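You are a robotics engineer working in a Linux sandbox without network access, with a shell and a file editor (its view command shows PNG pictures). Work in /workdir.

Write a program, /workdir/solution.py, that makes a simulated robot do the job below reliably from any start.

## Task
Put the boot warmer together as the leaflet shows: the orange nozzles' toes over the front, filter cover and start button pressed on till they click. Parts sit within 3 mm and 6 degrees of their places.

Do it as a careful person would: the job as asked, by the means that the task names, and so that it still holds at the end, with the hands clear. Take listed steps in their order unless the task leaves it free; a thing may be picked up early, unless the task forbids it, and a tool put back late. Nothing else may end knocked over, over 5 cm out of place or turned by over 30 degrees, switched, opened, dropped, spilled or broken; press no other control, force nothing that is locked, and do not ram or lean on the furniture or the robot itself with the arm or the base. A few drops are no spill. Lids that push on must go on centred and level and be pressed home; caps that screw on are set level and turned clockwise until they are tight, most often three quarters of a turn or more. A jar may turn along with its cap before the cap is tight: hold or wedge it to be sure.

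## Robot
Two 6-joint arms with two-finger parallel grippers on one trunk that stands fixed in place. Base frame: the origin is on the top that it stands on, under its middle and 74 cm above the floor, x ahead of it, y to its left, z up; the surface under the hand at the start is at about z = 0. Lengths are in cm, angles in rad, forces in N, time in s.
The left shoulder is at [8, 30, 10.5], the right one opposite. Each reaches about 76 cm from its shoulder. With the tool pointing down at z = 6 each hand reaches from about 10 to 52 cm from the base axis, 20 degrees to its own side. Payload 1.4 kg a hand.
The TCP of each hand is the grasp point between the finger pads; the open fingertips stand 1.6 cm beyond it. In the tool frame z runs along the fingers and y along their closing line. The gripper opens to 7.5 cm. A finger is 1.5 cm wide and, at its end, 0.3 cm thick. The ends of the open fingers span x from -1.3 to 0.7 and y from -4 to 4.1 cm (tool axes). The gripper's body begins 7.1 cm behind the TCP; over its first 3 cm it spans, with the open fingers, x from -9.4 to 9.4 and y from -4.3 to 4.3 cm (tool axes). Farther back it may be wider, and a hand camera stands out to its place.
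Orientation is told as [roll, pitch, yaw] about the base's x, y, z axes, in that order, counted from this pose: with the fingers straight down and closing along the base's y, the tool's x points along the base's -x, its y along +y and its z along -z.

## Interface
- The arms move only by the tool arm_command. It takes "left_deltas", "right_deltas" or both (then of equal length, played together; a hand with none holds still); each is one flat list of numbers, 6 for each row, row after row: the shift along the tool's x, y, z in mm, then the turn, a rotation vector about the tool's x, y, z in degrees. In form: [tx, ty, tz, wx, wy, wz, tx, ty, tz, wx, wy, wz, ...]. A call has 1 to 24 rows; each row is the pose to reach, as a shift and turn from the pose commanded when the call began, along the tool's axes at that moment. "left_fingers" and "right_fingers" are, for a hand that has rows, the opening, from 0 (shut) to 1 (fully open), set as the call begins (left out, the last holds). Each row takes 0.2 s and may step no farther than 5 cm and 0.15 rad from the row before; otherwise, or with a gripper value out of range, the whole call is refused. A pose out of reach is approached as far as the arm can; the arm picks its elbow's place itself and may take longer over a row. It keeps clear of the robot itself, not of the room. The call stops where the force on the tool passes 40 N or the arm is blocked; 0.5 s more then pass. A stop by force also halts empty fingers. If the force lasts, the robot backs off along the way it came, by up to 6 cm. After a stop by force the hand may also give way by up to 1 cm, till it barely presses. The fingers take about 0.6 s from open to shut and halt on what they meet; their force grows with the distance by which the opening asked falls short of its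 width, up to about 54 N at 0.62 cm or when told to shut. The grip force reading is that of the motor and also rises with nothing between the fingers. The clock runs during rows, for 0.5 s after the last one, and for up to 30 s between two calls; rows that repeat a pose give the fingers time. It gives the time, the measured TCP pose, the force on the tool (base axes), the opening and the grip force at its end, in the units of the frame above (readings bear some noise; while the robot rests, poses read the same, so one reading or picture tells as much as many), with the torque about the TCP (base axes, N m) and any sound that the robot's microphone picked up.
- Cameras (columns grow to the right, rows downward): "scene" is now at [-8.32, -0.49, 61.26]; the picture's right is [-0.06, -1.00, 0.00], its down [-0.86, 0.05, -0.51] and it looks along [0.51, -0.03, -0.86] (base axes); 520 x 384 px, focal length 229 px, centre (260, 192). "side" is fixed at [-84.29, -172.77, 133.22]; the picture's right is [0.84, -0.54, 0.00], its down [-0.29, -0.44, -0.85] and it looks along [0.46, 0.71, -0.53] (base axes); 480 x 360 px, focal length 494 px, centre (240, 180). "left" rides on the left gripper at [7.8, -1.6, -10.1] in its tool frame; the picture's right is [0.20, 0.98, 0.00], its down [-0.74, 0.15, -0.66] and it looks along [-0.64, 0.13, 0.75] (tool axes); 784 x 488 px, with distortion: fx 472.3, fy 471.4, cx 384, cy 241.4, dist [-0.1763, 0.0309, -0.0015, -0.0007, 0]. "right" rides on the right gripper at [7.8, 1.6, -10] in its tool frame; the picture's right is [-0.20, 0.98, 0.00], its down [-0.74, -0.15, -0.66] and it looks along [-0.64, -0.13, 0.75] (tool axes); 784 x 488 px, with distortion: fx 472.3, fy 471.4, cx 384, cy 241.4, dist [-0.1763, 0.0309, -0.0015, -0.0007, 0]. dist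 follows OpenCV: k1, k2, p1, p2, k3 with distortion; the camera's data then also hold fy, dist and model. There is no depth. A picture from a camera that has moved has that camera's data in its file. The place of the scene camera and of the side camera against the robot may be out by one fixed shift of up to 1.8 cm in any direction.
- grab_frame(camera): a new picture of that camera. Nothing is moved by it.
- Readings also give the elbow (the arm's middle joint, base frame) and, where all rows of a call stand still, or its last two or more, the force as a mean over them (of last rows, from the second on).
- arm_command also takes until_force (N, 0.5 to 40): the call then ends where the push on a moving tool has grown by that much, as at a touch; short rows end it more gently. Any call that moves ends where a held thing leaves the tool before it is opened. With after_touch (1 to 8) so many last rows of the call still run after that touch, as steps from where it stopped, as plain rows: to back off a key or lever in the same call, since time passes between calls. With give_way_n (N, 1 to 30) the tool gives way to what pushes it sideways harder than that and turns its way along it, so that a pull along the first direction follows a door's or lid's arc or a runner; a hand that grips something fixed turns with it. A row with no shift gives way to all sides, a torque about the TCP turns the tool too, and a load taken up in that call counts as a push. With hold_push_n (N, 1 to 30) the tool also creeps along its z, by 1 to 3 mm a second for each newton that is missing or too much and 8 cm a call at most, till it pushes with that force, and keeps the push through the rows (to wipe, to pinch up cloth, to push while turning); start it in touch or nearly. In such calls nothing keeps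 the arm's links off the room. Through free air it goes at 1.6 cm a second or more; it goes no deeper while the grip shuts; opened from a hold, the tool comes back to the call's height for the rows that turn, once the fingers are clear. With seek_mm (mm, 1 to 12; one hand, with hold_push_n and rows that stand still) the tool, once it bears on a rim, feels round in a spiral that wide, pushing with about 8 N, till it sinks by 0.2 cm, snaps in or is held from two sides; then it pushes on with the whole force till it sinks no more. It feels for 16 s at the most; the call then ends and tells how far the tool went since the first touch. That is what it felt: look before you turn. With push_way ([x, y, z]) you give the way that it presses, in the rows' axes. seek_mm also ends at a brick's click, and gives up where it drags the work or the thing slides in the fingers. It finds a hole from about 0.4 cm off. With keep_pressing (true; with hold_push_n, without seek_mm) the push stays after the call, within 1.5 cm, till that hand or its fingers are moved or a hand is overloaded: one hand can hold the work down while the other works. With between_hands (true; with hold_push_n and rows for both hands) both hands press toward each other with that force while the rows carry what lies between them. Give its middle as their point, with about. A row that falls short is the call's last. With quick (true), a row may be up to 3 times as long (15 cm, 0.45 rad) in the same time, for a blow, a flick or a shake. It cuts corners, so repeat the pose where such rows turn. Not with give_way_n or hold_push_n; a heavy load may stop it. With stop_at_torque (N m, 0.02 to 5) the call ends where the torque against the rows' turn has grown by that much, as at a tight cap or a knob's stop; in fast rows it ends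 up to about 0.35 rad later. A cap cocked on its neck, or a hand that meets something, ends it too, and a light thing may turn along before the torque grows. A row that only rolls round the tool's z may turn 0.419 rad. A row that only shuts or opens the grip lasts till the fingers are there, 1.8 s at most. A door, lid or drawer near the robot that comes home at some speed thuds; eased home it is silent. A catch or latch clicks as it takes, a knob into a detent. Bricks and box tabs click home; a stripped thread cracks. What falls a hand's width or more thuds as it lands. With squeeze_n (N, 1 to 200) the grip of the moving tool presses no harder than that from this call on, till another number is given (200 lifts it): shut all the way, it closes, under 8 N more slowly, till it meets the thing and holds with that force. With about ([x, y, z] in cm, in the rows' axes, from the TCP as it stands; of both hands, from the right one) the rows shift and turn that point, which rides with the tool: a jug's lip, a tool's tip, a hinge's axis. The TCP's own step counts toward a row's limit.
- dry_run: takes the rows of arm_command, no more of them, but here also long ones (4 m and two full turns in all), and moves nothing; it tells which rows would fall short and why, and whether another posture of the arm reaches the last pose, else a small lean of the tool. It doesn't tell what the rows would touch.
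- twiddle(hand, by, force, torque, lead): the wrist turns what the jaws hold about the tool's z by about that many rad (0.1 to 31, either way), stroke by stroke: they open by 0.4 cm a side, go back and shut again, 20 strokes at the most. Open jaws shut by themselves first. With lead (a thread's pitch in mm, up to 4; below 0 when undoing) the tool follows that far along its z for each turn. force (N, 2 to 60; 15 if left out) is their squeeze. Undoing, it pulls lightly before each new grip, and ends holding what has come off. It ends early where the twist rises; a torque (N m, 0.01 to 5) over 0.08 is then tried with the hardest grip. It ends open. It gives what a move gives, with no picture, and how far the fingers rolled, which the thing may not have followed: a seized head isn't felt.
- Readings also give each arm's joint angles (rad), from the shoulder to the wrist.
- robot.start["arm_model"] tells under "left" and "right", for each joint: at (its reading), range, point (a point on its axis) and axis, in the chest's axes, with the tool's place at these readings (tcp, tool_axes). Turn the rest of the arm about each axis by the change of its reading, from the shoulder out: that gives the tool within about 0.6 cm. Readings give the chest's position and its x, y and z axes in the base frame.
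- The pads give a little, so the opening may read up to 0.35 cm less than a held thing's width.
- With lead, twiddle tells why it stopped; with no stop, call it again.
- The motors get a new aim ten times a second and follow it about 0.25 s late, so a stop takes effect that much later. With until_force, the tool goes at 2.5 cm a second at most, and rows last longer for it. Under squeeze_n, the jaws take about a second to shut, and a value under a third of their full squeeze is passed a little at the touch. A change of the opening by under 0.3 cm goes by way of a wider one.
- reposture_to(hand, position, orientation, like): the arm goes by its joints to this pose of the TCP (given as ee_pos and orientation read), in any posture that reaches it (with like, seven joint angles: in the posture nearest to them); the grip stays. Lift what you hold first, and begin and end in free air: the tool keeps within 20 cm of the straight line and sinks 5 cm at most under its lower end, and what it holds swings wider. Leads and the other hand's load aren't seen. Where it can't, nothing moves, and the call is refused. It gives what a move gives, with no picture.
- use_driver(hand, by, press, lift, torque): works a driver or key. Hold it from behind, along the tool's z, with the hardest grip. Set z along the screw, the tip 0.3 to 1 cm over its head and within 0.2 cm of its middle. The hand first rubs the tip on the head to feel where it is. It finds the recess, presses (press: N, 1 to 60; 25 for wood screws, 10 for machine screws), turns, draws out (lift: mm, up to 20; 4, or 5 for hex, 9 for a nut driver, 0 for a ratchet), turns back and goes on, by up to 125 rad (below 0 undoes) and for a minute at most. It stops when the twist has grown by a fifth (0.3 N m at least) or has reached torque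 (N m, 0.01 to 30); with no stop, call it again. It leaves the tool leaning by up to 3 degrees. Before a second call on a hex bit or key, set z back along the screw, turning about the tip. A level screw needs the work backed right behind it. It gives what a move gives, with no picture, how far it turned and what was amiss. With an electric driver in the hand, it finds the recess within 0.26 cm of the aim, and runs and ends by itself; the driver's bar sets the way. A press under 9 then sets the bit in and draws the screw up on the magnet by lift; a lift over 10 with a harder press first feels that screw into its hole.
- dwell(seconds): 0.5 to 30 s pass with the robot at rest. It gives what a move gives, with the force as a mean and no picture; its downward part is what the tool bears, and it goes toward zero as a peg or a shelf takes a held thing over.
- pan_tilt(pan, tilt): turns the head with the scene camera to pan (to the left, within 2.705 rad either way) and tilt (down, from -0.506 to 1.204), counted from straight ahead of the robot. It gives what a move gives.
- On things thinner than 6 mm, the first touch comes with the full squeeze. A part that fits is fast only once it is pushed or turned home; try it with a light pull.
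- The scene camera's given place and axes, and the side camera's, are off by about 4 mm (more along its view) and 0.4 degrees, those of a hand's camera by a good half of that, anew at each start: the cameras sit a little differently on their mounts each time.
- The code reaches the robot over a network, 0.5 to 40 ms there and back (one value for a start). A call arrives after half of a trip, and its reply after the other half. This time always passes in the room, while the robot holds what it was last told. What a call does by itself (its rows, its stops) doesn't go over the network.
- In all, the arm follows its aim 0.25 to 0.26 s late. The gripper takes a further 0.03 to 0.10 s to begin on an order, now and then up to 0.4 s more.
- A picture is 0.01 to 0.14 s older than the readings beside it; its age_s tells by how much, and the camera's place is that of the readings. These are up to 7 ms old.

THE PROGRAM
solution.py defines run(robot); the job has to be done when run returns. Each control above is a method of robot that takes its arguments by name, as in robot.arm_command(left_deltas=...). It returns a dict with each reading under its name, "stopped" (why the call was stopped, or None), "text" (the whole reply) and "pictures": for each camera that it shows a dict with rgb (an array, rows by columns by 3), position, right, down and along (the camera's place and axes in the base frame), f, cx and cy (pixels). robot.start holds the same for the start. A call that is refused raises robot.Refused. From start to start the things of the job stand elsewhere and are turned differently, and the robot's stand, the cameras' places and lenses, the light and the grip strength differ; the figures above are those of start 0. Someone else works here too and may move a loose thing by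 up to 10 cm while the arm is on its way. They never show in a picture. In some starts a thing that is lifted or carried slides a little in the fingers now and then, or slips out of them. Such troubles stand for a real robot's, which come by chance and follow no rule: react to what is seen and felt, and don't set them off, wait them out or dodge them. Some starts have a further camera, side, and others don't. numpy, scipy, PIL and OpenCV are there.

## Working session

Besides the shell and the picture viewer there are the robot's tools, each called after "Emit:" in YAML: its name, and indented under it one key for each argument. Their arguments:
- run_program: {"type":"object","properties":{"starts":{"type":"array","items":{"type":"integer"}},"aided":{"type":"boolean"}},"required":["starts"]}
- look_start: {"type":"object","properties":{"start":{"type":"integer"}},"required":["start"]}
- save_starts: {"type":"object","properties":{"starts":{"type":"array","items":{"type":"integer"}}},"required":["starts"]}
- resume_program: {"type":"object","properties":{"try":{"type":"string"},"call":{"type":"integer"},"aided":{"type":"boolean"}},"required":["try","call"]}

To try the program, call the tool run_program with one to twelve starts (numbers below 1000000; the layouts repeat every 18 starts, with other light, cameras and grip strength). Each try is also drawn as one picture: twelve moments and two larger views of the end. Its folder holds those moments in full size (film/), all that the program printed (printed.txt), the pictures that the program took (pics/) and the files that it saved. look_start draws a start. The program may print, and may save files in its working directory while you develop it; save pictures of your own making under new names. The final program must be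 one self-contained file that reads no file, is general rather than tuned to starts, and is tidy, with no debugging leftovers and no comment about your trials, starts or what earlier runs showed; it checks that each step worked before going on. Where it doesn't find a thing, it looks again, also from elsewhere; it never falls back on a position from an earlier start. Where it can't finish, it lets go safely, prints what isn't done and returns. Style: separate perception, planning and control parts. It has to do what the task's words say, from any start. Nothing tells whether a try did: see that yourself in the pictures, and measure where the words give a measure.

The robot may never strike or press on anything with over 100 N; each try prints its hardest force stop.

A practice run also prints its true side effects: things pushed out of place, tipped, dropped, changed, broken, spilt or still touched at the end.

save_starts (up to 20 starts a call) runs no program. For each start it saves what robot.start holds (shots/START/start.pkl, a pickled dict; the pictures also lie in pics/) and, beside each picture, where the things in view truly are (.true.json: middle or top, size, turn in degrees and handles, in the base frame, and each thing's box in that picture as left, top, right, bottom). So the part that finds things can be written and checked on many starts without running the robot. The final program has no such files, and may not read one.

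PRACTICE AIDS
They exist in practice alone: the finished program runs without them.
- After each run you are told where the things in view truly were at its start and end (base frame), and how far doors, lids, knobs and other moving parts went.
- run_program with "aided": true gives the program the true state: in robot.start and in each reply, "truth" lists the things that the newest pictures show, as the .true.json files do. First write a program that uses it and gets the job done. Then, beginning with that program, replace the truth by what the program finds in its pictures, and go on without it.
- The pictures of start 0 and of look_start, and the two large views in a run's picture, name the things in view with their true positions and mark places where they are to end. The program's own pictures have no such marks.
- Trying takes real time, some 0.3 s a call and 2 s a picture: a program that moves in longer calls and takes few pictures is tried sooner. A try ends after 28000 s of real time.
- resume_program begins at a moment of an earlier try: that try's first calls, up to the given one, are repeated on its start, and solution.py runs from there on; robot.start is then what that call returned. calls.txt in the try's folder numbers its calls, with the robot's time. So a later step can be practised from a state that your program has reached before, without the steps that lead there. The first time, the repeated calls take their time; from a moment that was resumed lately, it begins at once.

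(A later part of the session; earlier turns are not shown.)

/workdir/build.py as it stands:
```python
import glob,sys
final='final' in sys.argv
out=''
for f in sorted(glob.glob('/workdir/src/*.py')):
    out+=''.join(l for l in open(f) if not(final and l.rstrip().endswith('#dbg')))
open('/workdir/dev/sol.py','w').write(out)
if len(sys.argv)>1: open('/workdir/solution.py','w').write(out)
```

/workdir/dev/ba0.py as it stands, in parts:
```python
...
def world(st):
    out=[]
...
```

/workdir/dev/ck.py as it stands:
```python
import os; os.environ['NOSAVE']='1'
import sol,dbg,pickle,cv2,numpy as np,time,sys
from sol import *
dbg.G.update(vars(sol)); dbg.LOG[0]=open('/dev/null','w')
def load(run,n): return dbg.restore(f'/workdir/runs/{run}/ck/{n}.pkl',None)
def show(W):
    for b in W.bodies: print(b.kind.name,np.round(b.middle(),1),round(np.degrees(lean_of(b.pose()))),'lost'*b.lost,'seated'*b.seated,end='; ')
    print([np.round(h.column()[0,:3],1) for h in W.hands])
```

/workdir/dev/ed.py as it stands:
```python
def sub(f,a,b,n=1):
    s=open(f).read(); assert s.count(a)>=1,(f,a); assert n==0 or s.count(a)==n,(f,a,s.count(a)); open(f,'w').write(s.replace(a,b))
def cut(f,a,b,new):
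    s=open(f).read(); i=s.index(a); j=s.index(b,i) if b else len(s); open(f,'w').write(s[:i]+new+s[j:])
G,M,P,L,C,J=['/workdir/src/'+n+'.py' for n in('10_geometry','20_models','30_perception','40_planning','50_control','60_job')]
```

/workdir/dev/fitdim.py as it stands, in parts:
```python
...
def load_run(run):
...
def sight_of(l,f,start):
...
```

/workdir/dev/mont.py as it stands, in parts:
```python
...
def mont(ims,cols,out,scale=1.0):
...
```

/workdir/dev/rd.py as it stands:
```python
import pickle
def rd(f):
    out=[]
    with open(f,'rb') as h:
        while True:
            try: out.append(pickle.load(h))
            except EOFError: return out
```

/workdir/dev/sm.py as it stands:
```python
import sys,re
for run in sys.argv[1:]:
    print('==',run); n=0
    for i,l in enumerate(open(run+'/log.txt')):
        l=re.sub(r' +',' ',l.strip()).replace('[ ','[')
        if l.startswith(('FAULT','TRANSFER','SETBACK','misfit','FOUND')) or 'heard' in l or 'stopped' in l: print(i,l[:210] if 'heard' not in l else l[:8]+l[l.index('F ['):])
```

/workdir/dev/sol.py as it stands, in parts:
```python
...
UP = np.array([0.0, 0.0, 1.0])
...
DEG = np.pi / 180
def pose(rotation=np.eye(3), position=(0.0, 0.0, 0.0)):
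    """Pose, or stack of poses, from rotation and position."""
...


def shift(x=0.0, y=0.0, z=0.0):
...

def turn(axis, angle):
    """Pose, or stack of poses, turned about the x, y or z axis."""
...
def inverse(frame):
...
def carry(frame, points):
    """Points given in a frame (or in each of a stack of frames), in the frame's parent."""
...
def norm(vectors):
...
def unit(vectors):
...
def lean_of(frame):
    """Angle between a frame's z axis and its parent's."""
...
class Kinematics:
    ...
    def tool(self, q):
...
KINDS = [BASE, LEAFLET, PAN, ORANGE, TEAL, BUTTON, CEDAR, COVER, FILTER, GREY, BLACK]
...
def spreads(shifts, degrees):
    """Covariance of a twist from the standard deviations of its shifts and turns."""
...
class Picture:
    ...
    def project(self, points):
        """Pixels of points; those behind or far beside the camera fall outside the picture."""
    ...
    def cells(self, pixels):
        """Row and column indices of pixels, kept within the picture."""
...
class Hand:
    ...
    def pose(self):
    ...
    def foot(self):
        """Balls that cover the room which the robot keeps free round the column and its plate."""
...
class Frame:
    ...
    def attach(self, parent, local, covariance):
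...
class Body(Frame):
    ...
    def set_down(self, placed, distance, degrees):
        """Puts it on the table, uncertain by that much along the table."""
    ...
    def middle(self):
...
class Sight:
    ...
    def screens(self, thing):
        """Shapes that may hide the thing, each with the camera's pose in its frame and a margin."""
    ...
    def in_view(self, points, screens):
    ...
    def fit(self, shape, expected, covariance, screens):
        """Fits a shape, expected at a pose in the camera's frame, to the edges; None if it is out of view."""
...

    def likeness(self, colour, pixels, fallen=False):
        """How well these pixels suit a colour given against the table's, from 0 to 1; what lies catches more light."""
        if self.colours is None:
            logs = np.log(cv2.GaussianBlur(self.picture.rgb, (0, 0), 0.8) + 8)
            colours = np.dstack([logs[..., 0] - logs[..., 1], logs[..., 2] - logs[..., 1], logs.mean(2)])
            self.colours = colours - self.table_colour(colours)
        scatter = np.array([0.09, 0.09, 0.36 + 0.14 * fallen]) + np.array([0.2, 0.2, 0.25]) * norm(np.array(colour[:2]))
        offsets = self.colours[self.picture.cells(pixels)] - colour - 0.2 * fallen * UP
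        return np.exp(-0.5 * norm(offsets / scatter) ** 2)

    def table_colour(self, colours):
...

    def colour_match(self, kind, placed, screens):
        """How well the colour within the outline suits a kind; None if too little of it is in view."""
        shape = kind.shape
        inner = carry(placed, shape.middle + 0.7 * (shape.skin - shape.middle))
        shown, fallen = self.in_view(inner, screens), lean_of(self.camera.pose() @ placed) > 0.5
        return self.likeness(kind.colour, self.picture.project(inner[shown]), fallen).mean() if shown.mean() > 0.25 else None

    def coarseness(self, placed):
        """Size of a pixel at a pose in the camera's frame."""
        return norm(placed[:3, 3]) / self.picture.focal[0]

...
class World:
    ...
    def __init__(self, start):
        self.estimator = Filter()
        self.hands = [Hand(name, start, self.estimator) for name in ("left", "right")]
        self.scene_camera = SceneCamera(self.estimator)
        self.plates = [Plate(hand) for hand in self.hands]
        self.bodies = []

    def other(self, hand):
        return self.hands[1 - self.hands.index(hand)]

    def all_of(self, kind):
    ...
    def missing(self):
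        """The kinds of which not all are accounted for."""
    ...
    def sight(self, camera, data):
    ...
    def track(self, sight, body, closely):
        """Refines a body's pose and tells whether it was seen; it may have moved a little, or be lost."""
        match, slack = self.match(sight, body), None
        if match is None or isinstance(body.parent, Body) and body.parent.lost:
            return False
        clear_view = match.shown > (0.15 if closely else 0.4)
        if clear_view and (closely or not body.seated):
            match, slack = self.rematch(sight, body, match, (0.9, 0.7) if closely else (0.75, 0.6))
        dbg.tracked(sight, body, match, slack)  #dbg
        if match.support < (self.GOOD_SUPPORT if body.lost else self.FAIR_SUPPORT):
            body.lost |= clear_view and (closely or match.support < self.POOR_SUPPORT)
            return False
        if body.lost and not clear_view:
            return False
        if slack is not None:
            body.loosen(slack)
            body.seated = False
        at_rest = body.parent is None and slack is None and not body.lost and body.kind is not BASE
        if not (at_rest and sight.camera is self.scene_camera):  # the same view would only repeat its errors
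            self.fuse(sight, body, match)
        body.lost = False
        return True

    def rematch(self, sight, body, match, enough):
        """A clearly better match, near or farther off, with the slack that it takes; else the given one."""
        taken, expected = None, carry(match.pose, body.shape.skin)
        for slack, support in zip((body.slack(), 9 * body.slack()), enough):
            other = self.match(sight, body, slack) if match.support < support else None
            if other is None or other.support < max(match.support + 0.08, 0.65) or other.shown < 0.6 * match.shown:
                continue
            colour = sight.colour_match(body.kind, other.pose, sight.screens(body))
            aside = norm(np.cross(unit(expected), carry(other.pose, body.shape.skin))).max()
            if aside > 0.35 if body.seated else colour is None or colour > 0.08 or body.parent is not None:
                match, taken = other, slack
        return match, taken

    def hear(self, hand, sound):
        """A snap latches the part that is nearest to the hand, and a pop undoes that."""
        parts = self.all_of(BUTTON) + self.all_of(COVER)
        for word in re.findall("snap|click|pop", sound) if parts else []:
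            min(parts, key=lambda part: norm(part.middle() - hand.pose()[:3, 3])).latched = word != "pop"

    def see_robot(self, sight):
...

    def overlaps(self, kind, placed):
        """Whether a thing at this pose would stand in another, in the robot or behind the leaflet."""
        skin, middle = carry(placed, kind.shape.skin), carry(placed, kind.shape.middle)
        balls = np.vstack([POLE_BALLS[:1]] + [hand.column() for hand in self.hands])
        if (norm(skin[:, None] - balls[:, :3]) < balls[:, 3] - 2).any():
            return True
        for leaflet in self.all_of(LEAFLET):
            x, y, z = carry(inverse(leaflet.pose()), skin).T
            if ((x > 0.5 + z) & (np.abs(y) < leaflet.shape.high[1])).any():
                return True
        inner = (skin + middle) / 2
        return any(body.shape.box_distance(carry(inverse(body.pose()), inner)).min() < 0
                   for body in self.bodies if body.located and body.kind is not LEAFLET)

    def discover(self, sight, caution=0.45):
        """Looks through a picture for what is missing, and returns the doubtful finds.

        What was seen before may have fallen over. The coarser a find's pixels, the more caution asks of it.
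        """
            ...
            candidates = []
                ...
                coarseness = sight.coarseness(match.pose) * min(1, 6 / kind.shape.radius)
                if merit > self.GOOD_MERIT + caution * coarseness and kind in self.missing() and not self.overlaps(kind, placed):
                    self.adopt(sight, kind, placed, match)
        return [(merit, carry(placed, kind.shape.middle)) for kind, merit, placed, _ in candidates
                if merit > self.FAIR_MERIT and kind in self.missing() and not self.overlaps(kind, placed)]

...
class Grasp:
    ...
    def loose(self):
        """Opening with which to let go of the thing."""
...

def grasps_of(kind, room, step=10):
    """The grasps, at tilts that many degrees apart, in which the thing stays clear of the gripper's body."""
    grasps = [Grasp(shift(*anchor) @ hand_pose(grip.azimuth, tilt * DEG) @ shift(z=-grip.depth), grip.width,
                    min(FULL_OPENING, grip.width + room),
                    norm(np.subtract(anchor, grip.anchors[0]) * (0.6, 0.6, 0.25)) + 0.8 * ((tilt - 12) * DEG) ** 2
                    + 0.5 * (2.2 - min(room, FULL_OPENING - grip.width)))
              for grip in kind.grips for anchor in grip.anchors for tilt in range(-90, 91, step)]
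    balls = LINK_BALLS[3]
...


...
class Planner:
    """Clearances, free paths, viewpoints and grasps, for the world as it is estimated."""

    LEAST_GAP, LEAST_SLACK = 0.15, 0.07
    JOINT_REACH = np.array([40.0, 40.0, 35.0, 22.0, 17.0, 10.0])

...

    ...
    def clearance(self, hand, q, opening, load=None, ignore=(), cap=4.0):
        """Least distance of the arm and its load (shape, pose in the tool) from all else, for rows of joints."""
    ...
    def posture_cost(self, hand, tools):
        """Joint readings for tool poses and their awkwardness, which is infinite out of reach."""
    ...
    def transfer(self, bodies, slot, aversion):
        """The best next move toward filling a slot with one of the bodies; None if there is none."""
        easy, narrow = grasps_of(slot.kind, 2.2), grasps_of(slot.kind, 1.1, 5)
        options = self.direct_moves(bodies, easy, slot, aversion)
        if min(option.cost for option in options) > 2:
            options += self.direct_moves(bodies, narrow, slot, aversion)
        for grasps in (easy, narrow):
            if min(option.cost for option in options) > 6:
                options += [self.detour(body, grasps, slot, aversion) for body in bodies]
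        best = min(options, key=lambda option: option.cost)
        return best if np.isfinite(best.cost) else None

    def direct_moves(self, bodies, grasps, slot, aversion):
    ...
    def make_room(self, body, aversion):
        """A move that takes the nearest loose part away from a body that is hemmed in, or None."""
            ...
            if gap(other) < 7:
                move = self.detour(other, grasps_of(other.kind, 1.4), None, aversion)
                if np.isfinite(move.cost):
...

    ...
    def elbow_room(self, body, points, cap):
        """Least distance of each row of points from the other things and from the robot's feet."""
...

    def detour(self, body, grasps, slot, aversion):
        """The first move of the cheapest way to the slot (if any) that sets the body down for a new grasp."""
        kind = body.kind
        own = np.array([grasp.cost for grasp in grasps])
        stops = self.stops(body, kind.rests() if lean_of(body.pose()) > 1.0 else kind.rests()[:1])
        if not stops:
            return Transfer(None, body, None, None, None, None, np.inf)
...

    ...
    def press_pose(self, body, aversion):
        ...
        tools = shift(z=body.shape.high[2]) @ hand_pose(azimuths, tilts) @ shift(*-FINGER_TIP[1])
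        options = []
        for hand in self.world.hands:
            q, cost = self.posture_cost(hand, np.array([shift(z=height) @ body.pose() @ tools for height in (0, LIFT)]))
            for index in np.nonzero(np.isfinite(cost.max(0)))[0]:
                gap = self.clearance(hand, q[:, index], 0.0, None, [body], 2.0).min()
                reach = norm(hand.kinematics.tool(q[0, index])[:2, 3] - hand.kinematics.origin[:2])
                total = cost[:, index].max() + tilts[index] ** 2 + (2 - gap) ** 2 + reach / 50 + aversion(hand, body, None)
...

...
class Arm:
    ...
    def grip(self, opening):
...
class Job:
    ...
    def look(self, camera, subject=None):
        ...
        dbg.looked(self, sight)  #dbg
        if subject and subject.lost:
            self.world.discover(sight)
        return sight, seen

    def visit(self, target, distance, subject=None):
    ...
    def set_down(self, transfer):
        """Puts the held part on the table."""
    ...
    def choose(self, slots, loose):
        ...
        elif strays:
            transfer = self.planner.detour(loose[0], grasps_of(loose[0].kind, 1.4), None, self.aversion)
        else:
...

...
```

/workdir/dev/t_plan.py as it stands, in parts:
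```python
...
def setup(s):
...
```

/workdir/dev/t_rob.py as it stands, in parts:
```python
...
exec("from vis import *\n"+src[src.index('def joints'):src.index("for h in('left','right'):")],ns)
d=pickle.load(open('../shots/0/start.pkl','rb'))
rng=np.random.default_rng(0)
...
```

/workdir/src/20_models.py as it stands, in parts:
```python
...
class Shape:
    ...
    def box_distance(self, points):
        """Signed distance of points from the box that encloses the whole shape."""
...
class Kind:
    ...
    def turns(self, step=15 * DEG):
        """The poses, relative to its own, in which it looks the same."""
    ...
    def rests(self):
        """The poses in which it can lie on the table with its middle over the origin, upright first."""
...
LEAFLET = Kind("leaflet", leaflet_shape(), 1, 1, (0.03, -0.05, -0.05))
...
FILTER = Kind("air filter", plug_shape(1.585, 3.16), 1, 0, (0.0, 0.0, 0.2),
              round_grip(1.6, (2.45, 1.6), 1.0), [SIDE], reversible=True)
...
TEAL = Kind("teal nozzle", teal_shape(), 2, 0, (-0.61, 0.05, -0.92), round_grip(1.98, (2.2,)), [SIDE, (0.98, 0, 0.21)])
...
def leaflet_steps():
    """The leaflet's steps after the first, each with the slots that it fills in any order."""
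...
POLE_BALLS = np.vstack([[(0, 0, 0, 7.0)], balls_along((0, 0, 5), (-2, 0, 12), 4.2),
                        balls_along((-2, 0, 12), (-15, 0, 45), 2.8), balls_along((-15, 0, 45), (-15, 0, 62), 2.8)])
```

```bash
cd /workdir; python3 dev/sm.py runs/019_start146 | grep -v misfit | tail -52 | head -21 | cut -c1-200; sed -n '352,366p' runs/019_start146/log.txt | sed 's/  */ /g' | cut -c1-330; cat dev/mont.py
```

```text
106 TRANSFER filter cover right at [35.1 -42.5 -0. ] -> slot [11. 7.8 5.3] lean 0 tilt 20 wide 7.5 cost 0.2 real 195s
141 #124 210F [1 -2 1] o0.0 g28 {'heard': 'snap'}
146 TRANSFER start button left at [22.4 32.2 0. ] -> slot [12.1 -8.7 5.2] lean 0 tilt 10 wide 5.0 cost 0.1 real 275s
192 #171 274F [-1 0 11] o0.0 g26 {'heard': 'snap'}
198 TRANSFER grey tube right at [40.6 -52.2 0. ] -> slot [20.8 -2.1 5.8] lean 0 tilt 20 wide 6.2 cost 0.0 real 379s
208 FAULT lift grey tube up 2.1 tilt 8
213 SETBACK fault injected
218 FOUND grey[33.1 -47.7 2. ]t90 MISSING []
219 TRANSFER grey tube left at [46.9 5.9 0. ] -> slot [20.8 -2.1 5.8] lean 0 tilt 20 wide 6.2 cost 0.0 real 419s
245 TRANSFER grey tube right at [20.8 -20.1 0. ] -> slot [20.2 5.2 5.8] lean 0 tilt 20 wide 6.2 cost 0.1 real 484s
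269 TRANSFER grey tube left at [20.5 24. 0. ] -> slot [19.6 12.3 5.8] lean 0 tilt 20 wide 6.2 cost 0.1 real 546s
292 TRANSFER grey tube right at [37.5 -50.2 2. ] -> slot [21.4 -9.2 5.8] lean 0 tilt 40 wide 6.2 cost 2.0 real 597s
318 TRANSFER teal nozzle right at [40.3 -20.8 0. ] -> slot [20.2 5.1 14.3] lean 0 tilt 30 wide 6.2 cost 0.1 real 649s
326 FAULT lift teal nozzle up 1.9 tilt 34
331 SETBACK fault injected
336 FOUND teal[45.9 -19.1 1.9]t102 MISSING []
337 TRANSFER teal nozzle left at [37.8 33. -0. ] -> slot [20.2 5.1 14.3] lean 0 tilt 30 wide 6.2 cost 0.1 real 674s
345 FAULT lift teal nozzle up 4.1 tilt 17
350 SETBACK fault injected
355 TRANSFER teal nozzle left at [36.9 41. 0. ] -> slot [20.3 5.1 14.3] lean 0 tilt 50 wide 6.2 cost 1.1 real 697s
365 SETBACK the teal nozzle has not come up with the fingers
CHECKPOINT 303
#304 504 l n3 [37.89 33.15 11.39] lag [ 0.09 0.06 -0.04] [-0.1 -0.1 0.2] F [1 0 1] o0.0 g39 {'n': 40, 'fingers': 0.0} 
#305 506 l n12 [33.04 43.77 39.88] lag [-0.08 0.08 -0.27] [0.2 0.2 0.2] F [0 0 2] o0.0 g39 
#306 LOOK 101 scene base:0.90/0.3 pan:0.92/0.6 cover:0.91/1.0 grey:0.91/1.0 grey:0.93/1.0 grey:0.92/1.0 grey:0.90/1.0 orang:0.85/1.0 orang:0.97/1.0 black:0.90/1.0 teal:0.88/0.7? teal:0.95/1.0 black:0.92/1.0 butto:0.82/1.0 | err base[ 0.07 -0.02 -0.15]t0/0.1 teal[4.33 8.06 1.6 ]t99/0.0
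TRANSFER teal nozzle left at [36.9 41. 0. ] -> slot [20.3 5.1 14.3] lean 0 tilt 50 wide 6.2 cost 1.1 real 697s
#307 511 l n13 [32.02 39.68 6.67] lag [-0.12 0.07 0.3 ] [ 0.1 -0.1 0.3] F [-1 1 0] o6.17 g0 {'fingers': 0.82} 
#308 LOOK 102 left black:0.92/1.0 teal:0.62/0.4 | err base[ 0.07 -0.02 -0.15]t0/0.1 teal[4.27 8. 1.61]t99/0.0
#309 513 l n5 [35.07 40.2 3.7 ] lag [-0.07 -0.07 0.25] [-0. -0.2 -0. ] F [1 1 1] o6.17 g0 
#310 LOOK 103 left black:0.88/1.0 teal:0.60/0.4 | err base[ 0.07 -0.02 -0.15]t0/0.1 teal[4.25 8.01 1.61]t99/0.0
#311 515 l n4 [36.77 40.95 1.72] lag [-0.11 0.01 -0.17] [-0.2 0.2 0.3] F [-1 -1 1] o6.17 g0 
#312 516 l n2 [36.95 40.96 2.09] lag [-0.01 0.05 -0.29] [-0.1 0.3 0.2] F [ 0 0 -2] o6.17 g0 
#313 518 l n3 [37. 40.92 2.26] lag [ 0.05 0.01 -0.12] [-0.1 0.3 0.1] F [1 0 0] o3.84 g40 {'n': 40, 'fingers': 0.0} 
#314 519 l n4 [36.72 40.96 5.61] lag [-0.23 0.05 -0.26] [-0.3 0.5 0.1] F [-4 -4 -3] o3.84 g40 
#315 LOOK 104 left black:0.10/0.4 teal:0.26/0.8 | err base[ 0.07 -0.02 -0.15]t0/0.1 black[ 0.32 0.03 -3.35]t0/0.1 teal[4.05 8.07 5.17]t99/0.3 LOST:teal LOST:black
SETBACK the teal nozzle has not come up with the fingers
import sys,cv2,numpy as np
def mont(ims,cols,out,scale=1.0):
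    h=max(i.shape[0] for i in ims); w=max(i.shape[1] for i in ims)
    ims=[cv2.copyMakeBorder(i,0,h-i.shape[0],0,w-i.shape[1],cv2.BORDER_CONSTANT) for i in ims]
    while len(ims)%cols: ims.append(np.zeros_like(ims[0]))
    m=np.vstack([np.hstack(ims[i:i+cols]) for i in range(0,len(ims),cols)])
    if scale!=1: m=cv2.resize(m,None,fx=scale,fy=scale,interpolation=cv2.INTER_AREA if scale<1 else cv2.INTER_CUBIC)
    cv2.imwrite(out,m)
if __name__=='__main__':
    out,cols,scale=sys.argv[1],int(sys.argv[2]),float(sys.argv[3])
    ims=[]
    for f in sys.argv[4:]:
        i=cv2.imread(f)
        if 'left' in f or 'right' in f: i=i[::-1,::-1].copy()
        cv2.putText(i,f.split('/')[-1][:-4],(4,16),0,0.5,(0,255,255),1); ims.append(i)
    mont(ims,cols,out,scale)
```

```bash
cd /workdir/dev; sed -n 1,40p fitdim.py; ls ../runs/019_start146/pics | head -4
```

```text
"""fit shape parameters on stored looks"""
import sys,os,json,glob; sys.path.insert(0,'/workdir/dev'); os.environ['NOSAVE']='1'
import numpy as np, pickle, cv2, sol, dbg
from sol import *
from rd import rd
from PIL import Image
np.set_printoptions(suppress=True,linewidth=200,precision=3)
def load_run(run):
    L=rd(run+'/looks.pkl'); P=sorted((f for f in glob.glob(run+'/pics/*.png') if not os.path.basename(f).startswith('000')),key=lambda f:int(os.path.basename(f).split('_')[0]))
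    assert len(L)==len(P),(len(L),len(P))
    return L,P
def data_of(f):
    d=json.load(open(f[:-4]+'.json')); d['rgb']=np.array(Image.open(f).convert('RGB')); return d
def sight_of(l,f,start):
    W=World(start)
    for h,(q,e,o,p,c) in zip(W.hands,l['hands']): h.q,h.errors,h.opening,h.camera.local=q,e,o,c
    for n,p,lost in l['bodies']:
        b=Body(next(k for k in KINDS if k.name==n),W.estimator); b.local=p; b.lost=lost; W.bodies.append(b)
    cam=W.scene_camera if l['cam']=='scene' else W.hands[l['cam']=='right'].camera
    if l['cam']=='scene': cam.local=l['eye']
    return W,Sight(Picture(data_of(f)),cam,W)
def resid(s,shape,placed,screens,cov=spreads(0.15,1.0)):
    m=s.fit(shape,placed,cov,screens)
    if m is None: return None,None,None
    sm,_=s.outline(shape,m.pose,screens); u,n,L=s.trace(shape,m.pose,sm); o,c=s.picture.nearest_edges(u,n,shape.shade[sm],1.5)
    return m,(np.minimum(o*o,2.0**2)*(c>0.014)+4*(c<=0.014))@L/L.sum(),(sm,u,n,o,c)
000_left.json
000_left.png
000_right.json
000_right.png
```

```bash
cd /workdir/dev; cat > t_col.py <<'EOF'
from fitdim import *
start=pickle.load(open('../shots/0/start.pkl','rb'))
NM={v:k for k,v in dbg.NAME.items()}
rows=[]
for run in sys.argv[2:]:
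    L,P=load_run(run)
    for l,f in list(zip(L,P))[::3]:
        W,s=sight_of(l,f,start)
        for b in W.bodies:
            if not b.kind.grips or b.lost or b.middle()[2]>5.5 and lean_of(b.pose())<.5 and b.pose()[2,3]>1: continue
            T=[t for t in l['truth'] if t['name']==NM[b.kind.name] and norm(b.middle()-t['centre'])<1]
            if not T: continue
            placed=inverse(s.camera.pose())@b.pose(); sc=s.screens(b)
            if placed[2,3]<3: continue
            m=s.fit(b.shape,placed,spreads(.1,1),sc)
            if m is None or m.shown<.4: continue
            cs=[s.colour_match(replace(b.kind,colour=k.colour),m.pose,sc) for k in KINDS[2:]]
            if cs[0] is None: continue
            rows.append((b.kind.name,l['cam']=='scene',norm(placed[:3,3]),lean_of(b.pose()),m.support,m.shown,cs,run[-3:],l['n']))
pickle.dump(rows,open(sys.argv[1],'wb'))
EOF
(python3 t_col.py c0.pkl ../runs/016* ../runs/019_start14[49] & python3 t_col.py c1.pkl ../runs/018* ../runs/019_start151; wait); python3 - <<'EOF'
import pickle,numpy as np
from sol import KINDS
np.set_printoptions(suppress=True,linewidth=200,precision=2)
R=pickle.load(open('c0.pkl','rb'))+pickle.load(open('c1.pkl','rb'))
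names=[k.name for k in KINDS[2:]]; print(names)
for scene in(True,False):
  for i,n in enumerate(names):
    r=[x for x in R if x[0]==n and x[1]==scene]; c=np.array([x[6] for x in r]); s=np.array([x[4] for x in r])
    rel=c[:,i]/c.max(1)
    print('scene' if scene else 'hand ',n[:8].ljust(8),len(r),'own',np.percentile(c[:,i],[0,2,10,50]),'rel',np.percentile(rel,[0,2,10]),'sup',np.percentile(s,[0,2,10]),'others rel95',np.percentile(c/c.max(1)[:,None],95,axis=0))
EOF
```

```text
['drip pan', 'orange nozzle', 'teal nozzle', 'start button', 'cedar cartridge', 'filter cover', 'air filter', 'grey tube', 'black tube']
scene drip pan 3 own [0.42 0.43 0.47 0.68] rel [1. 1. 1.] sup [0.85 0.85 0.87] others rel95 [1.   0.   0.12 0.   0.   0.11 0.02 0.07 0.02]
scene orange n 224 own [0.39 0.41 0.52 0.65] rel [1. 1. 1.] sup [0.73 0.76 0.8 ] others rel95 [0.   1.   0.   0.14 0.8  0.   0.   0.   0.  ]
scene teal noz 163 own [0.56 0.64 0.72 0.79] rel [1. 1. 1.] sup [0.79 0.87 0.91] others rel95 [0.06 0.   1.   0.   0.   0.01 0.   0.02 0.  ]
scene start bu 36 own [0.4  0.42 0.73 0.8 ] rel [1. 1. 1.] sup [0.8  0.8  0.87] others rel95 [0.01 0.09 0.   1.   0.15 0.05 0.   0.17 0.06]
scene cedar ca 3 own [0.72 0.72 0.72 0.72] rel [1. 1. 1.] sup [0.87 0.87 0.89] others rel95 [0.   0.6  0.   0.08 1.   0.01 0.   0.02 0.  ]
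scene filter c 17 own [0.76 0.77 0.79 0.84] rel [1. 1. 1.] sup [0.84 0.85 0.86] others rel95 [0.08 0.   0.02 0.   0.02 1.   0.62 0.67 0.06]
scene air filt 4 own [0.3  0.32 0.36 0.55] rel [0.71 0.73 0.8 ] sup [0.88 0.88 0.88] others rel95 [0.09 0.03 0.02 0.   0.12 0.95 1.   0.44 0.04]
scene grey tub 252 own [0.43 0.62 0.68 0.85] rel [0.51 0.82 1.  ] sup [0.64 0.75 0.84] others rel95 [0.08 0.01 0.03 0.   0.05 1.   0.25 1.   0.42]
scene black tu 179 own [0.3  0.34 0.44 0.79] rel [0.8  0.91 1.  ] sup [0.62 0.77 0.82] others rel95 [0.05 0.01 0.03 0.   0.06 0.2  0.01 1.   1.  ]
hand  drip pan 21 own [0.31 0.32 0.44 0.64] rel [1. 1. 1.] sup [0.66 0.68 0.87] others rel95 [1.   0.17 0.13 0.01 0.01 0.15 0.14 0.09 0.02]
hand  orange n 253 own [0.2  0.28 0.39 0.52] rel [1. 1. 1.] sup [0.76 0.79 0.85] others rel95 [0.01 1.   0.   0.23 0.6  0.02 0.   0.04 0.02]
hand  teal noz 234 own [0.1  0.35 0.52 0.7 ] rel [0.38 1.   1.  ] sup [0.51 0.89 0.94] others rel95 [0.07 0.   1.   0.   0.   0.06 0.   0.08 0.04]
hand  start bu 37 own [0.42 0.62 0.72 0.87] rel [1. 1. 1.] sup [0.94 0.94 0.95] others rel95 [0.   0.06 0.   1.   0.03 0.   0.   0.01 0.  ]
hand  cedar ca 42 own [0.2  0.21 0.33 0.55] rel [1. 1. 1.] sup [0.81 0.82 0.87] others rel95 [0.   0.76 0.   0.15 1.   0.06 0.04 0.09 0.01]
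hand  filter c 51 own [0.07 0.18 0.27 0.59] rel [0.1  0.33 0.64] sup [0.77 0.77 0.83] others rel95 [0.09 0.02 0.04 0.   0.05 1.   0.7  1.   0.87]
hand  air filt 54 own [0.   0.01 0.04 0.2 ] rel [0.01 0.04 0.1 ] sup [0.59 0.61 0.73] others rel95 [0.03 0.07 0.02 0.01 0.41 1.   1.   1.   0.48]
hand  grey tub 311 own [0.08 0.27 0.51 0.83] rel [0.17 0.46 0.79] sup [0.54 0.78 0.82] others rel95 [0.1  0.01 0.04 0.   0.06 1.   0.28 1.   1.  ]
hand  black tu 178 own [0.06 0.23 0.48 0.78] rel [0.11 0.79 1.  ] sup [0.78 0.82 0.88] others rel95 [0.14 0.02 0.04 0.01 0.05 0.18 0.02 0.72 1.  ]
```

```bash
cd /workdir/dev; python3 - <<'EOF'
from fitdim import *
from mont import mont
R=pickle.load(open('c0.pkl','rb'))+pickle.load(open('c1.pkl','rb'))
start=pickle.load(open('../shots/0/start.pkl','rb'))
r=sorted([x for x in R if x[0]=='air filter' and not x[1]],key=lambda x:x[6][6])[:16:2]
ims=[]
for x in r:
    run=[g for g in glob.glob('../runs/01[689]_start'+x[7])][0]; L,P=load_run(run); W,s=sight_of(L[x[8]],P[x[8]],start)
    b=W.all_of(FILTER)[0]; placed=inverse(s.camera.pose())@b.pose(); s.colour_match(FILTER,placed,s.screens(b))
    px=s.picture.project(carry(placed,b.shape.middle+0.7*(b.shape.skin-b.shape.middle))); c=s.colours[s.picture.cells(px)]
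    print(x[7],x[8],round(x[6][6],2),np.median(c,0),c.std(0),np.median(s.picture.rgb[s.picture.cells(px)],0))
    u,v=px.mean(0).astype(int); im=cv2.copyMakeBorder(s.picture.rgb[...,::-1].astype('uint8'),80,80,80,80,0)[max(v,0):v+160,max(u,0):u+160]; ims.append(im[::-1,::-1].copy())
mont(ims,8,'../v/a.png')
EOF
```

```text
139 15 0.0 [ 0.046 -0.101 -1.126] [0.008 0.015 0.177] [68.5 61.5 50. ]
126 21 0.02 [ 0.03  -0.086 -0.891] [0.018 0.031 0.205] [78.  75.5 64. ]
130 18 0.04 [ 0.039 -0.089 -0.688] [0.012 0.019 0.126] [88.5 77.5 60. ]
128 21 0.05 [ 0.035 -0.077 -0.62 ] [0.01  0.014 0.091] [129. 122. 104.]
129 21 0.07 [ 0.038 -0.088 -0.683] [0.012 0.018 0.253] [71.5 66.  57. ]
124 21 0.08 [ 0.043 -0.087 -0.591] [0.012 0.028 0.141] [97.5 84.  65. ]
124 6 0.11 [ 0.034 -0.078 -0.635] [0.01  0.021 0.298] [79.  71.  57.5]
142 6 0.12 [ 0.028 -0.079 -0.584] [0.016 0.03  0.289] [94.  88.  69.5]
```

View /workdir/v/a.png

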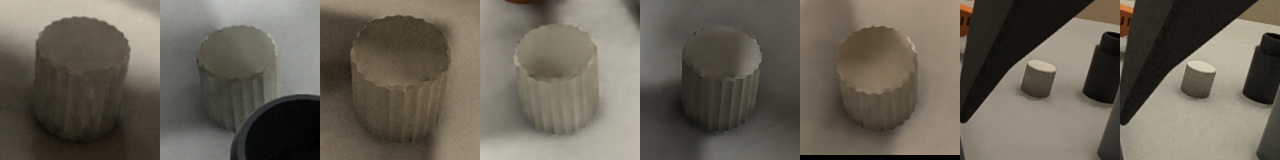

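```bash
cd /workdir/dev; ls ../runs/019_start146/ck | sort -n | tail -2; cat > t_a.py <<'EOF'
from ck import *
np.set_printoptions(suppress=True,linewidth=200,precision=2)
job=load('019_start146',sys.argv[1])
W=job.world; PL=job.planner; show(W)
b=min(W.all_of(TEAL),key=lambda b:norm(b.middle()-[46,-19,2])); print(b.pose())
gr=grasps_of(TEAL,1.1,5); out=[]
for h in W.hands:
    for g in gr:
        tools=b.pose()@TEAL.turns()@g.tool
        level=(np.abs(tools[:, 2, 1]) < 0.2) & (tools[:, 2, 2] < 0.05); tools=tools[level]
        if not len(tools): continue
        poses=np.array([tools@shift(z=-k) for k in(0,3.25,6.5)]+[shift(z=k)@tools for k in (1.2,3.5)])
        q,c=PL.posture_cost(h,poses); ok=np.isfinite(c.max(0))
        for i in np.nonzero(ok)[0]:
            gap=PL.clearance(h,q[:,i],g.wide+.4,None,[b],2.5)
            out.append((gap.min(),h.name,np.round(gap,1),np.round(c[:,i].max(),1),np.round(np.degrees(np.arccos(-g.tool[2,2]))),tools[i][:3,2],tools[i][:3,3]))
out.sort(key=lambda o:-o[0])
for o in out[:8]: print(*o[1:])
EOF
python3 t_a.py $(ls ../runs/019_start146/ck | sort -n | tail -1 | cut -d. -f1)
```

```text
423.pkl
448.pkl
base [16.4  1.2  3.5] 0  ; drip pan [20.7  1.6  5.8] 0  seated; leaflet [63.3  6.4 12.5] 0  ; teal nozzle [20.3  5.2 17.3] 0  seated; start button [12.1 -8.6  5.9] 1  seated; Traceback (most recent call last):
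  File "/workdir/dev/t_a.py", line 4, in <module>
    W=job.world; PL=job.planner; show(W)
                                 ~~~~^^^
  File "/workdir/dev/ck.py", line 7, in show
    for b in W.bodies: print(b.kind.name,np.round(b.middle(),1),round(np.degrees(lean_of(b.pose()))),'lost'*b.lost,'seated'*b.seated,end='; ')
                                                                                                     ~~~~~~^~~~~~~
TypeError: can't multiply sequence by non-int of type 'numpy.bool'
```

```bash
cd /workdir/dev; sed -i "s/'lost'\*b.lost/'lost'*bool(b.lost)/" ck.py; python3 t_a.py 448;  python3 mont.py ../v/a.png 1 0.8 ../runs/019_start146/ov/$(ls ../runs/019_start146/ov | tail -1)
```

```text
base [16.4  1.2  3.5] 0  ; drip pan [20.7  1.6  5.8] 0  seated; leaflet [63.3  6.4 12.5] 0  ; teal nozzle [20.3  5.2 17.3] 0  seated; start button [12.1 -8.6  5.9] 1  seated; teal nozzle [ 46.1 -19.2   1.8] 99  ; grey tube [20.8 -2.1 10.6] 0  seated; cedar cartridge [11.3  5.6  6.6] 0  seated; orange nozzle [ 38.  -32.5   3.2] 0  ; grey tube [21.4 -9.3 10.6] 0  seated; air filter [11.   9.9  6.6] 0  seated; grey tube [20.3  5.1 10.6] 0  seated; filter cover [11.1  7.9  6.9] 0  seated; grey tube [19.8 12.3 10.6] 0  seated; black tube [  7.  -23.5   2. ] 90  ; black tube [ 55.9 -32.9   3.6] 0  ; orange nozzle [29.7 23.4  3.2] 0  ; [array([ 6. , 30. ,  1.5]), array([  6. , -30. ,   1.5])]
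[[ -0.15  -0.28   0.95  42.89]
 [ -0.08   0.96   0.28 -20.13]
 [ -0.99  -0.03  -0.16   2.37]
 [  0.     0.     0.     1.  ]]
```

View /workdir/v/a.png

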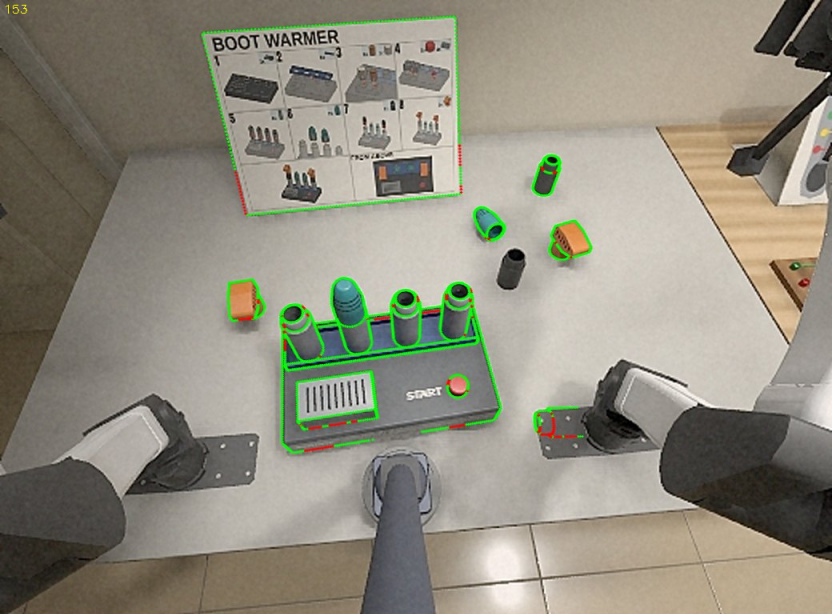

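```bash
cd /workdir/dev; python3 - <<'EOF'
from ed import *
sub(P,"""        self.bodies = []

    def other""","""        self.bodies = []
        self.phantoms = []  # kind and place of what a close look did not bear out

    def other""")
sub(P,"""        if body.lost and not clear_view:
            return False
""","""        if body.lost and not (clear_view and self.can_be(sight, body, match)):
            return False
""")
sub(P,"""            if other is None or other.support < max(match.support + 0.08, 0.65) or other.shown < 0.6 * match.shown:
                continue
            colour = sight.colour_match(body.kind, other.pose, sight.screens(body))
            aside = norm(np.cross(unit(expected), carry(other.pose, body.shape.skin))).max()
            if aside > 0.35 if body.seated else colour is None or colour > 0.08 or body.parent is not None:
                match, taken = other, slack
        return match, taken
""","""            if other is None or other.support < max(match.support + 0.08, 0.65) or other.shown < 0.6 * match.shown:
                continue
            aside = norm(np.cross(unit(expected), carry(other.pose, body.shape.skin))).max()
            if aside > 0.35 if body.seated else self.can_be(sight, body, other):
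                match, taken = other, slack
        return match, taken

    def can_be(self, sight, body, match):
        \"\"\"Whether a match on the table has the body's colour and a place that is free for it.\"\"\"
        if body.parent is not None:
            return True
        colour = sight.colour_match(body.kind, match.pose, sight.screens(body), shaded=True)
        return (colour is None or colour > 0.08) and self.has_room(sight, body.kind, sight.camera.pose() @ match.pose, body)
""")
cut(P,"    def overlaps(self, kind, placed):","    def discover(","""    def has_room(self, sight, kind, placed, itself=None):
        \"\"\"Whether a thing can be at this pose: not in another or in the robot, nor behind the leaflet.

        The head's camera is not believed where a close look has found nothing.
        \"\"\"
        skin, middle = carry(placed, kind.shape.skin), carry(placed, kind.shape.middle)
        if sight.camera is self.scene_camera and any(what is kind and norm(spot - middle) < 1.5 for what, spot in self.phantoms):
            return False
        balls = np.vstack([POLE_BALLS[:1]] + [hand.foot() for hand in self.hands])
        if (norm(skin[:, None] - balls[:, :3]) < balls[:, 3] - 2).any():
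            return False
        for leaflet in self.all_of(LEAFLET):
            x, y, z = carry(inverse(leaflet.pose()), skin).T
            if ((x > 0.5 + z) & (np.abs(y) < leaflet.shape.high[1])).any():
                return False
        others = [body for body in self.bodies if body.located and body.kind is not LEAFLET
                  and (itself is None or itself not in (body, body.parent))]
        return all(body.shape.box_distance(carry(inverse(body.pose()), (skin + middle) / 2)).min() > 0 for body in others)

""")
sub(P,"and kind in self.missing() and not self.overlaps(kind, placed):","and kind in self.missing() and self.has_room(sight, kind, placed):")
sub(P,"and kind in self.missing() and not self.overlaps(kind, placed)]","and kind in self.missing() and self.has_room(sight, kind, placed)]")
sub(P,'''    def likeness(self, colour, pixels, fallen=False):
        """How well these pixels suit a colour given against the table's, from 0 to 1; what lies catches more light."""
''','''    def likeness(self, colour, pixels, fallen=False, shaded=False):
        """How well these pixels suit a colour given against the table's, from 0 to 1.

        What has fallen catches more light; what may be in the hand's shadow can be much darker.
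        """
''')
sub(P,"""        offsets = self.colours[self.picture.cells(pixels)] - colour - 0.2 * fallen * UP
""","""        offsets = self.colours[self.picture.cells(pixels)] - colour - 0.2 * fallen * UP
        offsets[..., 2] -= np.clip(offsets[..., 2], -0.7 * shaded, 0)
""")
cut(P,"    def colour_match(","    def coarseness","""    def colour_match(self, kind, placed, screens, shaded=False):
        \"\"\"How well the colour within the outline suits a kind; None if too little of it is in view.\"\"\"
        shape = kind.shape
        inner = carry(placed, shape.middle + 0.7 * (shape.skin - shape.middle))
        shown, fallen = self.in_view(inner, screens), lean_of(self.camera.pose() @ placed) > 0.5
        if shown.mean() < 0.25:
            return None
        return self.likeness(kind.colour, self.picture.project(inner[shown]), fallen, shaded).mean()

""")
sub(P,"sight.screens(body), shaded=True)","sight.screens(body), sight.camera is not self.scene_camera)")
sub(J,"""        if subject and subject.lost:
            self.world.discover(sight)
""","""        if subject and subject.lost:
            self.world.phantoms.append((subject.kind, subject.middle()))
            self.world.discover(sight)
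""")
sub(L,'''def grasps_of(kind, room, step=10):
    """The grasps, at tilts that many degrees apart, in which the thing stays clear of the gripper's body."""
''','''def grasps_of(kind, room, step=10, fallen=False):
    """The grasps, at tilts that many degrees apart, in which the thing stays clear of the gripper's body.

    What has fallen over may also be taken from its underside.
    """
    tilts = range(-180, 180, step) if fallen else range(-90, 91, step)
''')
sub(L,"(0.6, 0.6, 0.25)) + 0.8 * ((tilt - 12) * DEG) ** 2","(0.6, 0.6, 0.25)) + min(0.8 * ((tilt - 12) * DEG) ** 2, 2)")
sub(L,"for anchor in grip.anchors for tilt in range(-90, 91, step)]","for anchor in grip.anchors for tilt in tilts]")
sub(L,"""        for grasps in (easy, narrow):
            if min(option.cost for option in options) > 6:
                options += [self.detour(body, grasps, slot, aversion) for body in bodies]
""","""        for room, step in ((2.2, 10), (1.1, 5)):
            if min(option.cost for option in options) > 6:
                options += [self.detour(body, room, step, slot, aversion) for body in bodies]
""")
sub(L,"""        easy, narrow = grasps_of(slot.kind, 2.2), grasps_of(slot.kind, 1.1, 5)
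        options = self.direct_moves(bodies, easy, slot, aversion)
        if min(option.cost for option in options) > 2:
            options += self.direct_moves(bodies, narrow, slot, aversion)
        for room, step in ((2.2, 10), (1.1, 5)):
""","""        options = []
        for room, step in self.GRASP_SETS:
            if min((option.cost for option in options), default=np.inf) > 2:
                options += self.direct_moves(bodies, grasps_of(slot.kind, room, step), slot, aversion)
        for room, step in self.GRASP_SETS:
""")
sub(L,"""    JOINT_REACH =""","""    GRASP_SETS = (2.2, 10), (1.1, 5)  # room round the part and step of the tilts: first the easy, then the narrow grasps
    JOINT_REACH =""")
sub(L,"self.detour(other, grasps_of(other.kind, 1.4), None, aversion)","self.detour(other, 1.4, 10, None, aversion)")
sub(J,"self.planner.detour(loose[0], grasps_of(loose[0].kind, 1.4), None, self.aversion)","self.planner.detour(loose[0], 1.4, 10, None, self.aversion)")
sub(L,"""    def detour(self, body, grasps, slot, aversion):""","""    def detour(self, body, room, step, slot, aversion):""")
sub(L,"""        kind = body.kind
        own = np.array([grasp.cost for grasp in grasps])
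        stops = self.stops(body, kind.rests() if lean_of(body.pose()) > 1.0 else kind.rests()[:1])
""","""        kind, fallen = body.kind, lean_of(body.pose()) > 1.0
        grasps = grasps_of(kind, room, step, fallen)
        own = np.array([grasp.cost for grasp in grasps])
        stops = self.stops(body, kind.rests() if fallen else kind.rests()[:1])
""")
EOF
cd ..; python3 build.py; cd dev; cat > t_fall.py <<'EOF'
from t_plan import *
def trial(s,kind,ri,rng):
    W=setup(s); PL=Planner(W); base=W.base; slot=None
    for step in leaflet_steps():
        if any(sl.kind is kind for sl in step):
            c=[sl for sl in step if sl.kind is kind]; slot=c[rng.integers(len(c))]; break
        for sl in step:
            b=[b for b in W.all_of(sl.kind) if b.parent is None]
            if b: b[0].attach(base,sl.seat,np.eye(6))
    c=W.all_of(kind); b=c[rng.integers(len(c))]; p0=b.middle()
    for _ in range(100):
        P=shift(*(p0[:2]+rng.normal(0,4,2)))@turn('z',rng.uniform(0,7))@kind.rests()[ri]
        if PL.elbow_room(b,carry(P,kind.shape.skin)[None],3.)[0]>0.5: break
    b.set_down(P,.1,1); out=[]; t0=time.time()
    for n in range(6):
        T=PL.transfer([b],slot,lambda *a:0) or PL.make_room(b,lambda *a:0)
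        if T is None: out.append('FAIL'); break
        out.append(('' if T.body is b else 'room')+f"{T.hand.name[0]}{np.degrees(np.arccos(-T.grasp.tool[2,2])):.0f}>{np.degrees(lean_of(T.goal)):.0f}/{T.cost:.0f}")
        if T.slot: break
        T.body.set_down(T.goal,.1,1)
    else: out.append('LOOP')
    return f"{s}@{P[0,3]:.0f},{P[1,3]:.0f}:{' '.join(out)} {time.time()-t0:.0f}s"
if __name__=='__main__':
    rng=np.random.default_rng(int(sys.argv[1])); N=int(sys.argv[2])
    for spec in sys.argv[3:]:
        name,ri=spec.split(':'); print(spec,' | '.join(trial(int(rng.integers(18)),globals()[name],int(ri),rng) for _ in range(N)),flush=True)
EOF
(timeout 560 python3 t_fall.py 0 4 GREY:1 TEAL:2 BLACK:1 CEDAR:1 FILTER:1 BUTTON:1 BUTTON:2 > p0.txt 2>&1 & timeout 560 python3 t_fall.py 1 4 ORANGE:1 ORANGE:3 ORANGE:4 ORANGE:6 COVER:1 > p1.txt 2>&1; wait); cat p0.txt p1.txt
```

```text
GREY:1 15@42,-35:r110>90/6 l50>0/1 22s | 4@38,-32:r50>0/1 1s | 10@41,51:l125>90/9 l70>0/1 37s | 14@29,-23:r65>0/5 2s
TEAL:2 1@22,60:l90>90/6 r60>0/1 9s | 7@41,-20:roomr20>0/4 r110>90/6 r50>0/1 45s | 14@41,24:rooml10>0/4 l55>0/4 23s | 12@37,45:l70>0/1 0s
BLACK:1 7@55,-9:r40>0/4 l30>0/0 8s | 16@17,-8:r90>0/2 1s | 5@19,6:r95>90/9 l70>0/1 21s | 4@37,-40:r90>90/6 l70>0/1 7s
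CEDAR:1 12@15,19:r80>90/5 r50>0/1 13s | 6@16,-25:r70>0/3 5s | 13@29,-45:r60>0/1 1s | 16@31,-66:r50>0/1 1s
FILTER:1 0@27,-29:r90>90/6 l70>0/1 35s | 8@37,-19:r40>0/1 1s | 15@21,-26:roomr10>0/4 FAIL 86s | 0@30,-24:r75>0/3 3s
BUTTON:1 6@32,36:rooml10>0/4 l80>90/6 l50>0/1 40s | 14@13,8:l50>0/2 3s | 16@37,20:r40>0/4 2s | 12@41,53:l100>90/6 r50>0/1 9s
ORANGE:1 8@47,-24:r65>90/6 r55>0/2 57s | 17@23,23:r40>0/9 l50>0/1 58s | 1@27,-14:r60>0/6 l40>0/1 22s | 13@27,22:l100>90/8 l60>0/2 64s
ORANGE:3 16@28,-51:r90>0/2 0s | 4@29,-30:r90>0/2 1s | 16@27,-44:r80>0/2 0s | 2@47,-33:r50>0/6 r50>0/1 18s
```

```bash
cd /workdir/dev; (timeout 570 python3 t_fall.py 2 3 BUTTON:2 COVER:1 PAN:1 GREY:2 > p0.txt 2>&1 & timeout 570 python3 t_fall.py 3 3 ORANGE:4 ORANGE:6 > p1.txt 2>&1; wait); cat p0.txt p1.txt
```

```text
BUTTON:2 15@34,16:FAIL 28s | 4@39,48:FAIL 26s | 15@37,16:FAIL 25s
COVER:1 0@39,-53:roomr10>0/4 FAIL 44s | 17@25,-49:roomr10>0/4 FAIL 48s | 7@38,-41:FAIL 19s
PAN:1 10@28,38:rooml10>0/4 rooml10>0/4 rooml10>0/4 rooml10>0/4 FAIL 80s | 9@39,16:rooml10>0/4 rooml10>0/4 rooml0>0/4 FAIL 45s | 4@42,28:rooml20>0/4 rooml10>0/4 rooml10>0/4 rooml10>0/4 rooml10>0/4 rooml10>0/4 LOOP 83s
GREY:2 16@16,-31:r160>180/12 l130>90/7 r40>0/1 67s | 8@9,47:l130>90/7 r50>0/1 32s | 14@28,33:l130>90/7 l70>0/1 35s
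ORANGE:4 14@28,17:l130>90/7 l70>0/2 58s | 4@34,39:l180>175/12 l130>90/6 l50>0/1 111s | 7@27,-24:r170>175/12 l130>90/6 l50>0/1 109s
ORANGE:6 10@34,-12:r20>0/4 l40>0/1 18s | 1@27,-17:r50>0/1 0s | 5@30,7:l50>0/1 0s
```

```bash
cd /workdir; echo '{"lift":0,"hover":0.25,"most":1,"side":2.5}' > dev/faults.json; python3 build.py dev
```

```text
(no output)
```

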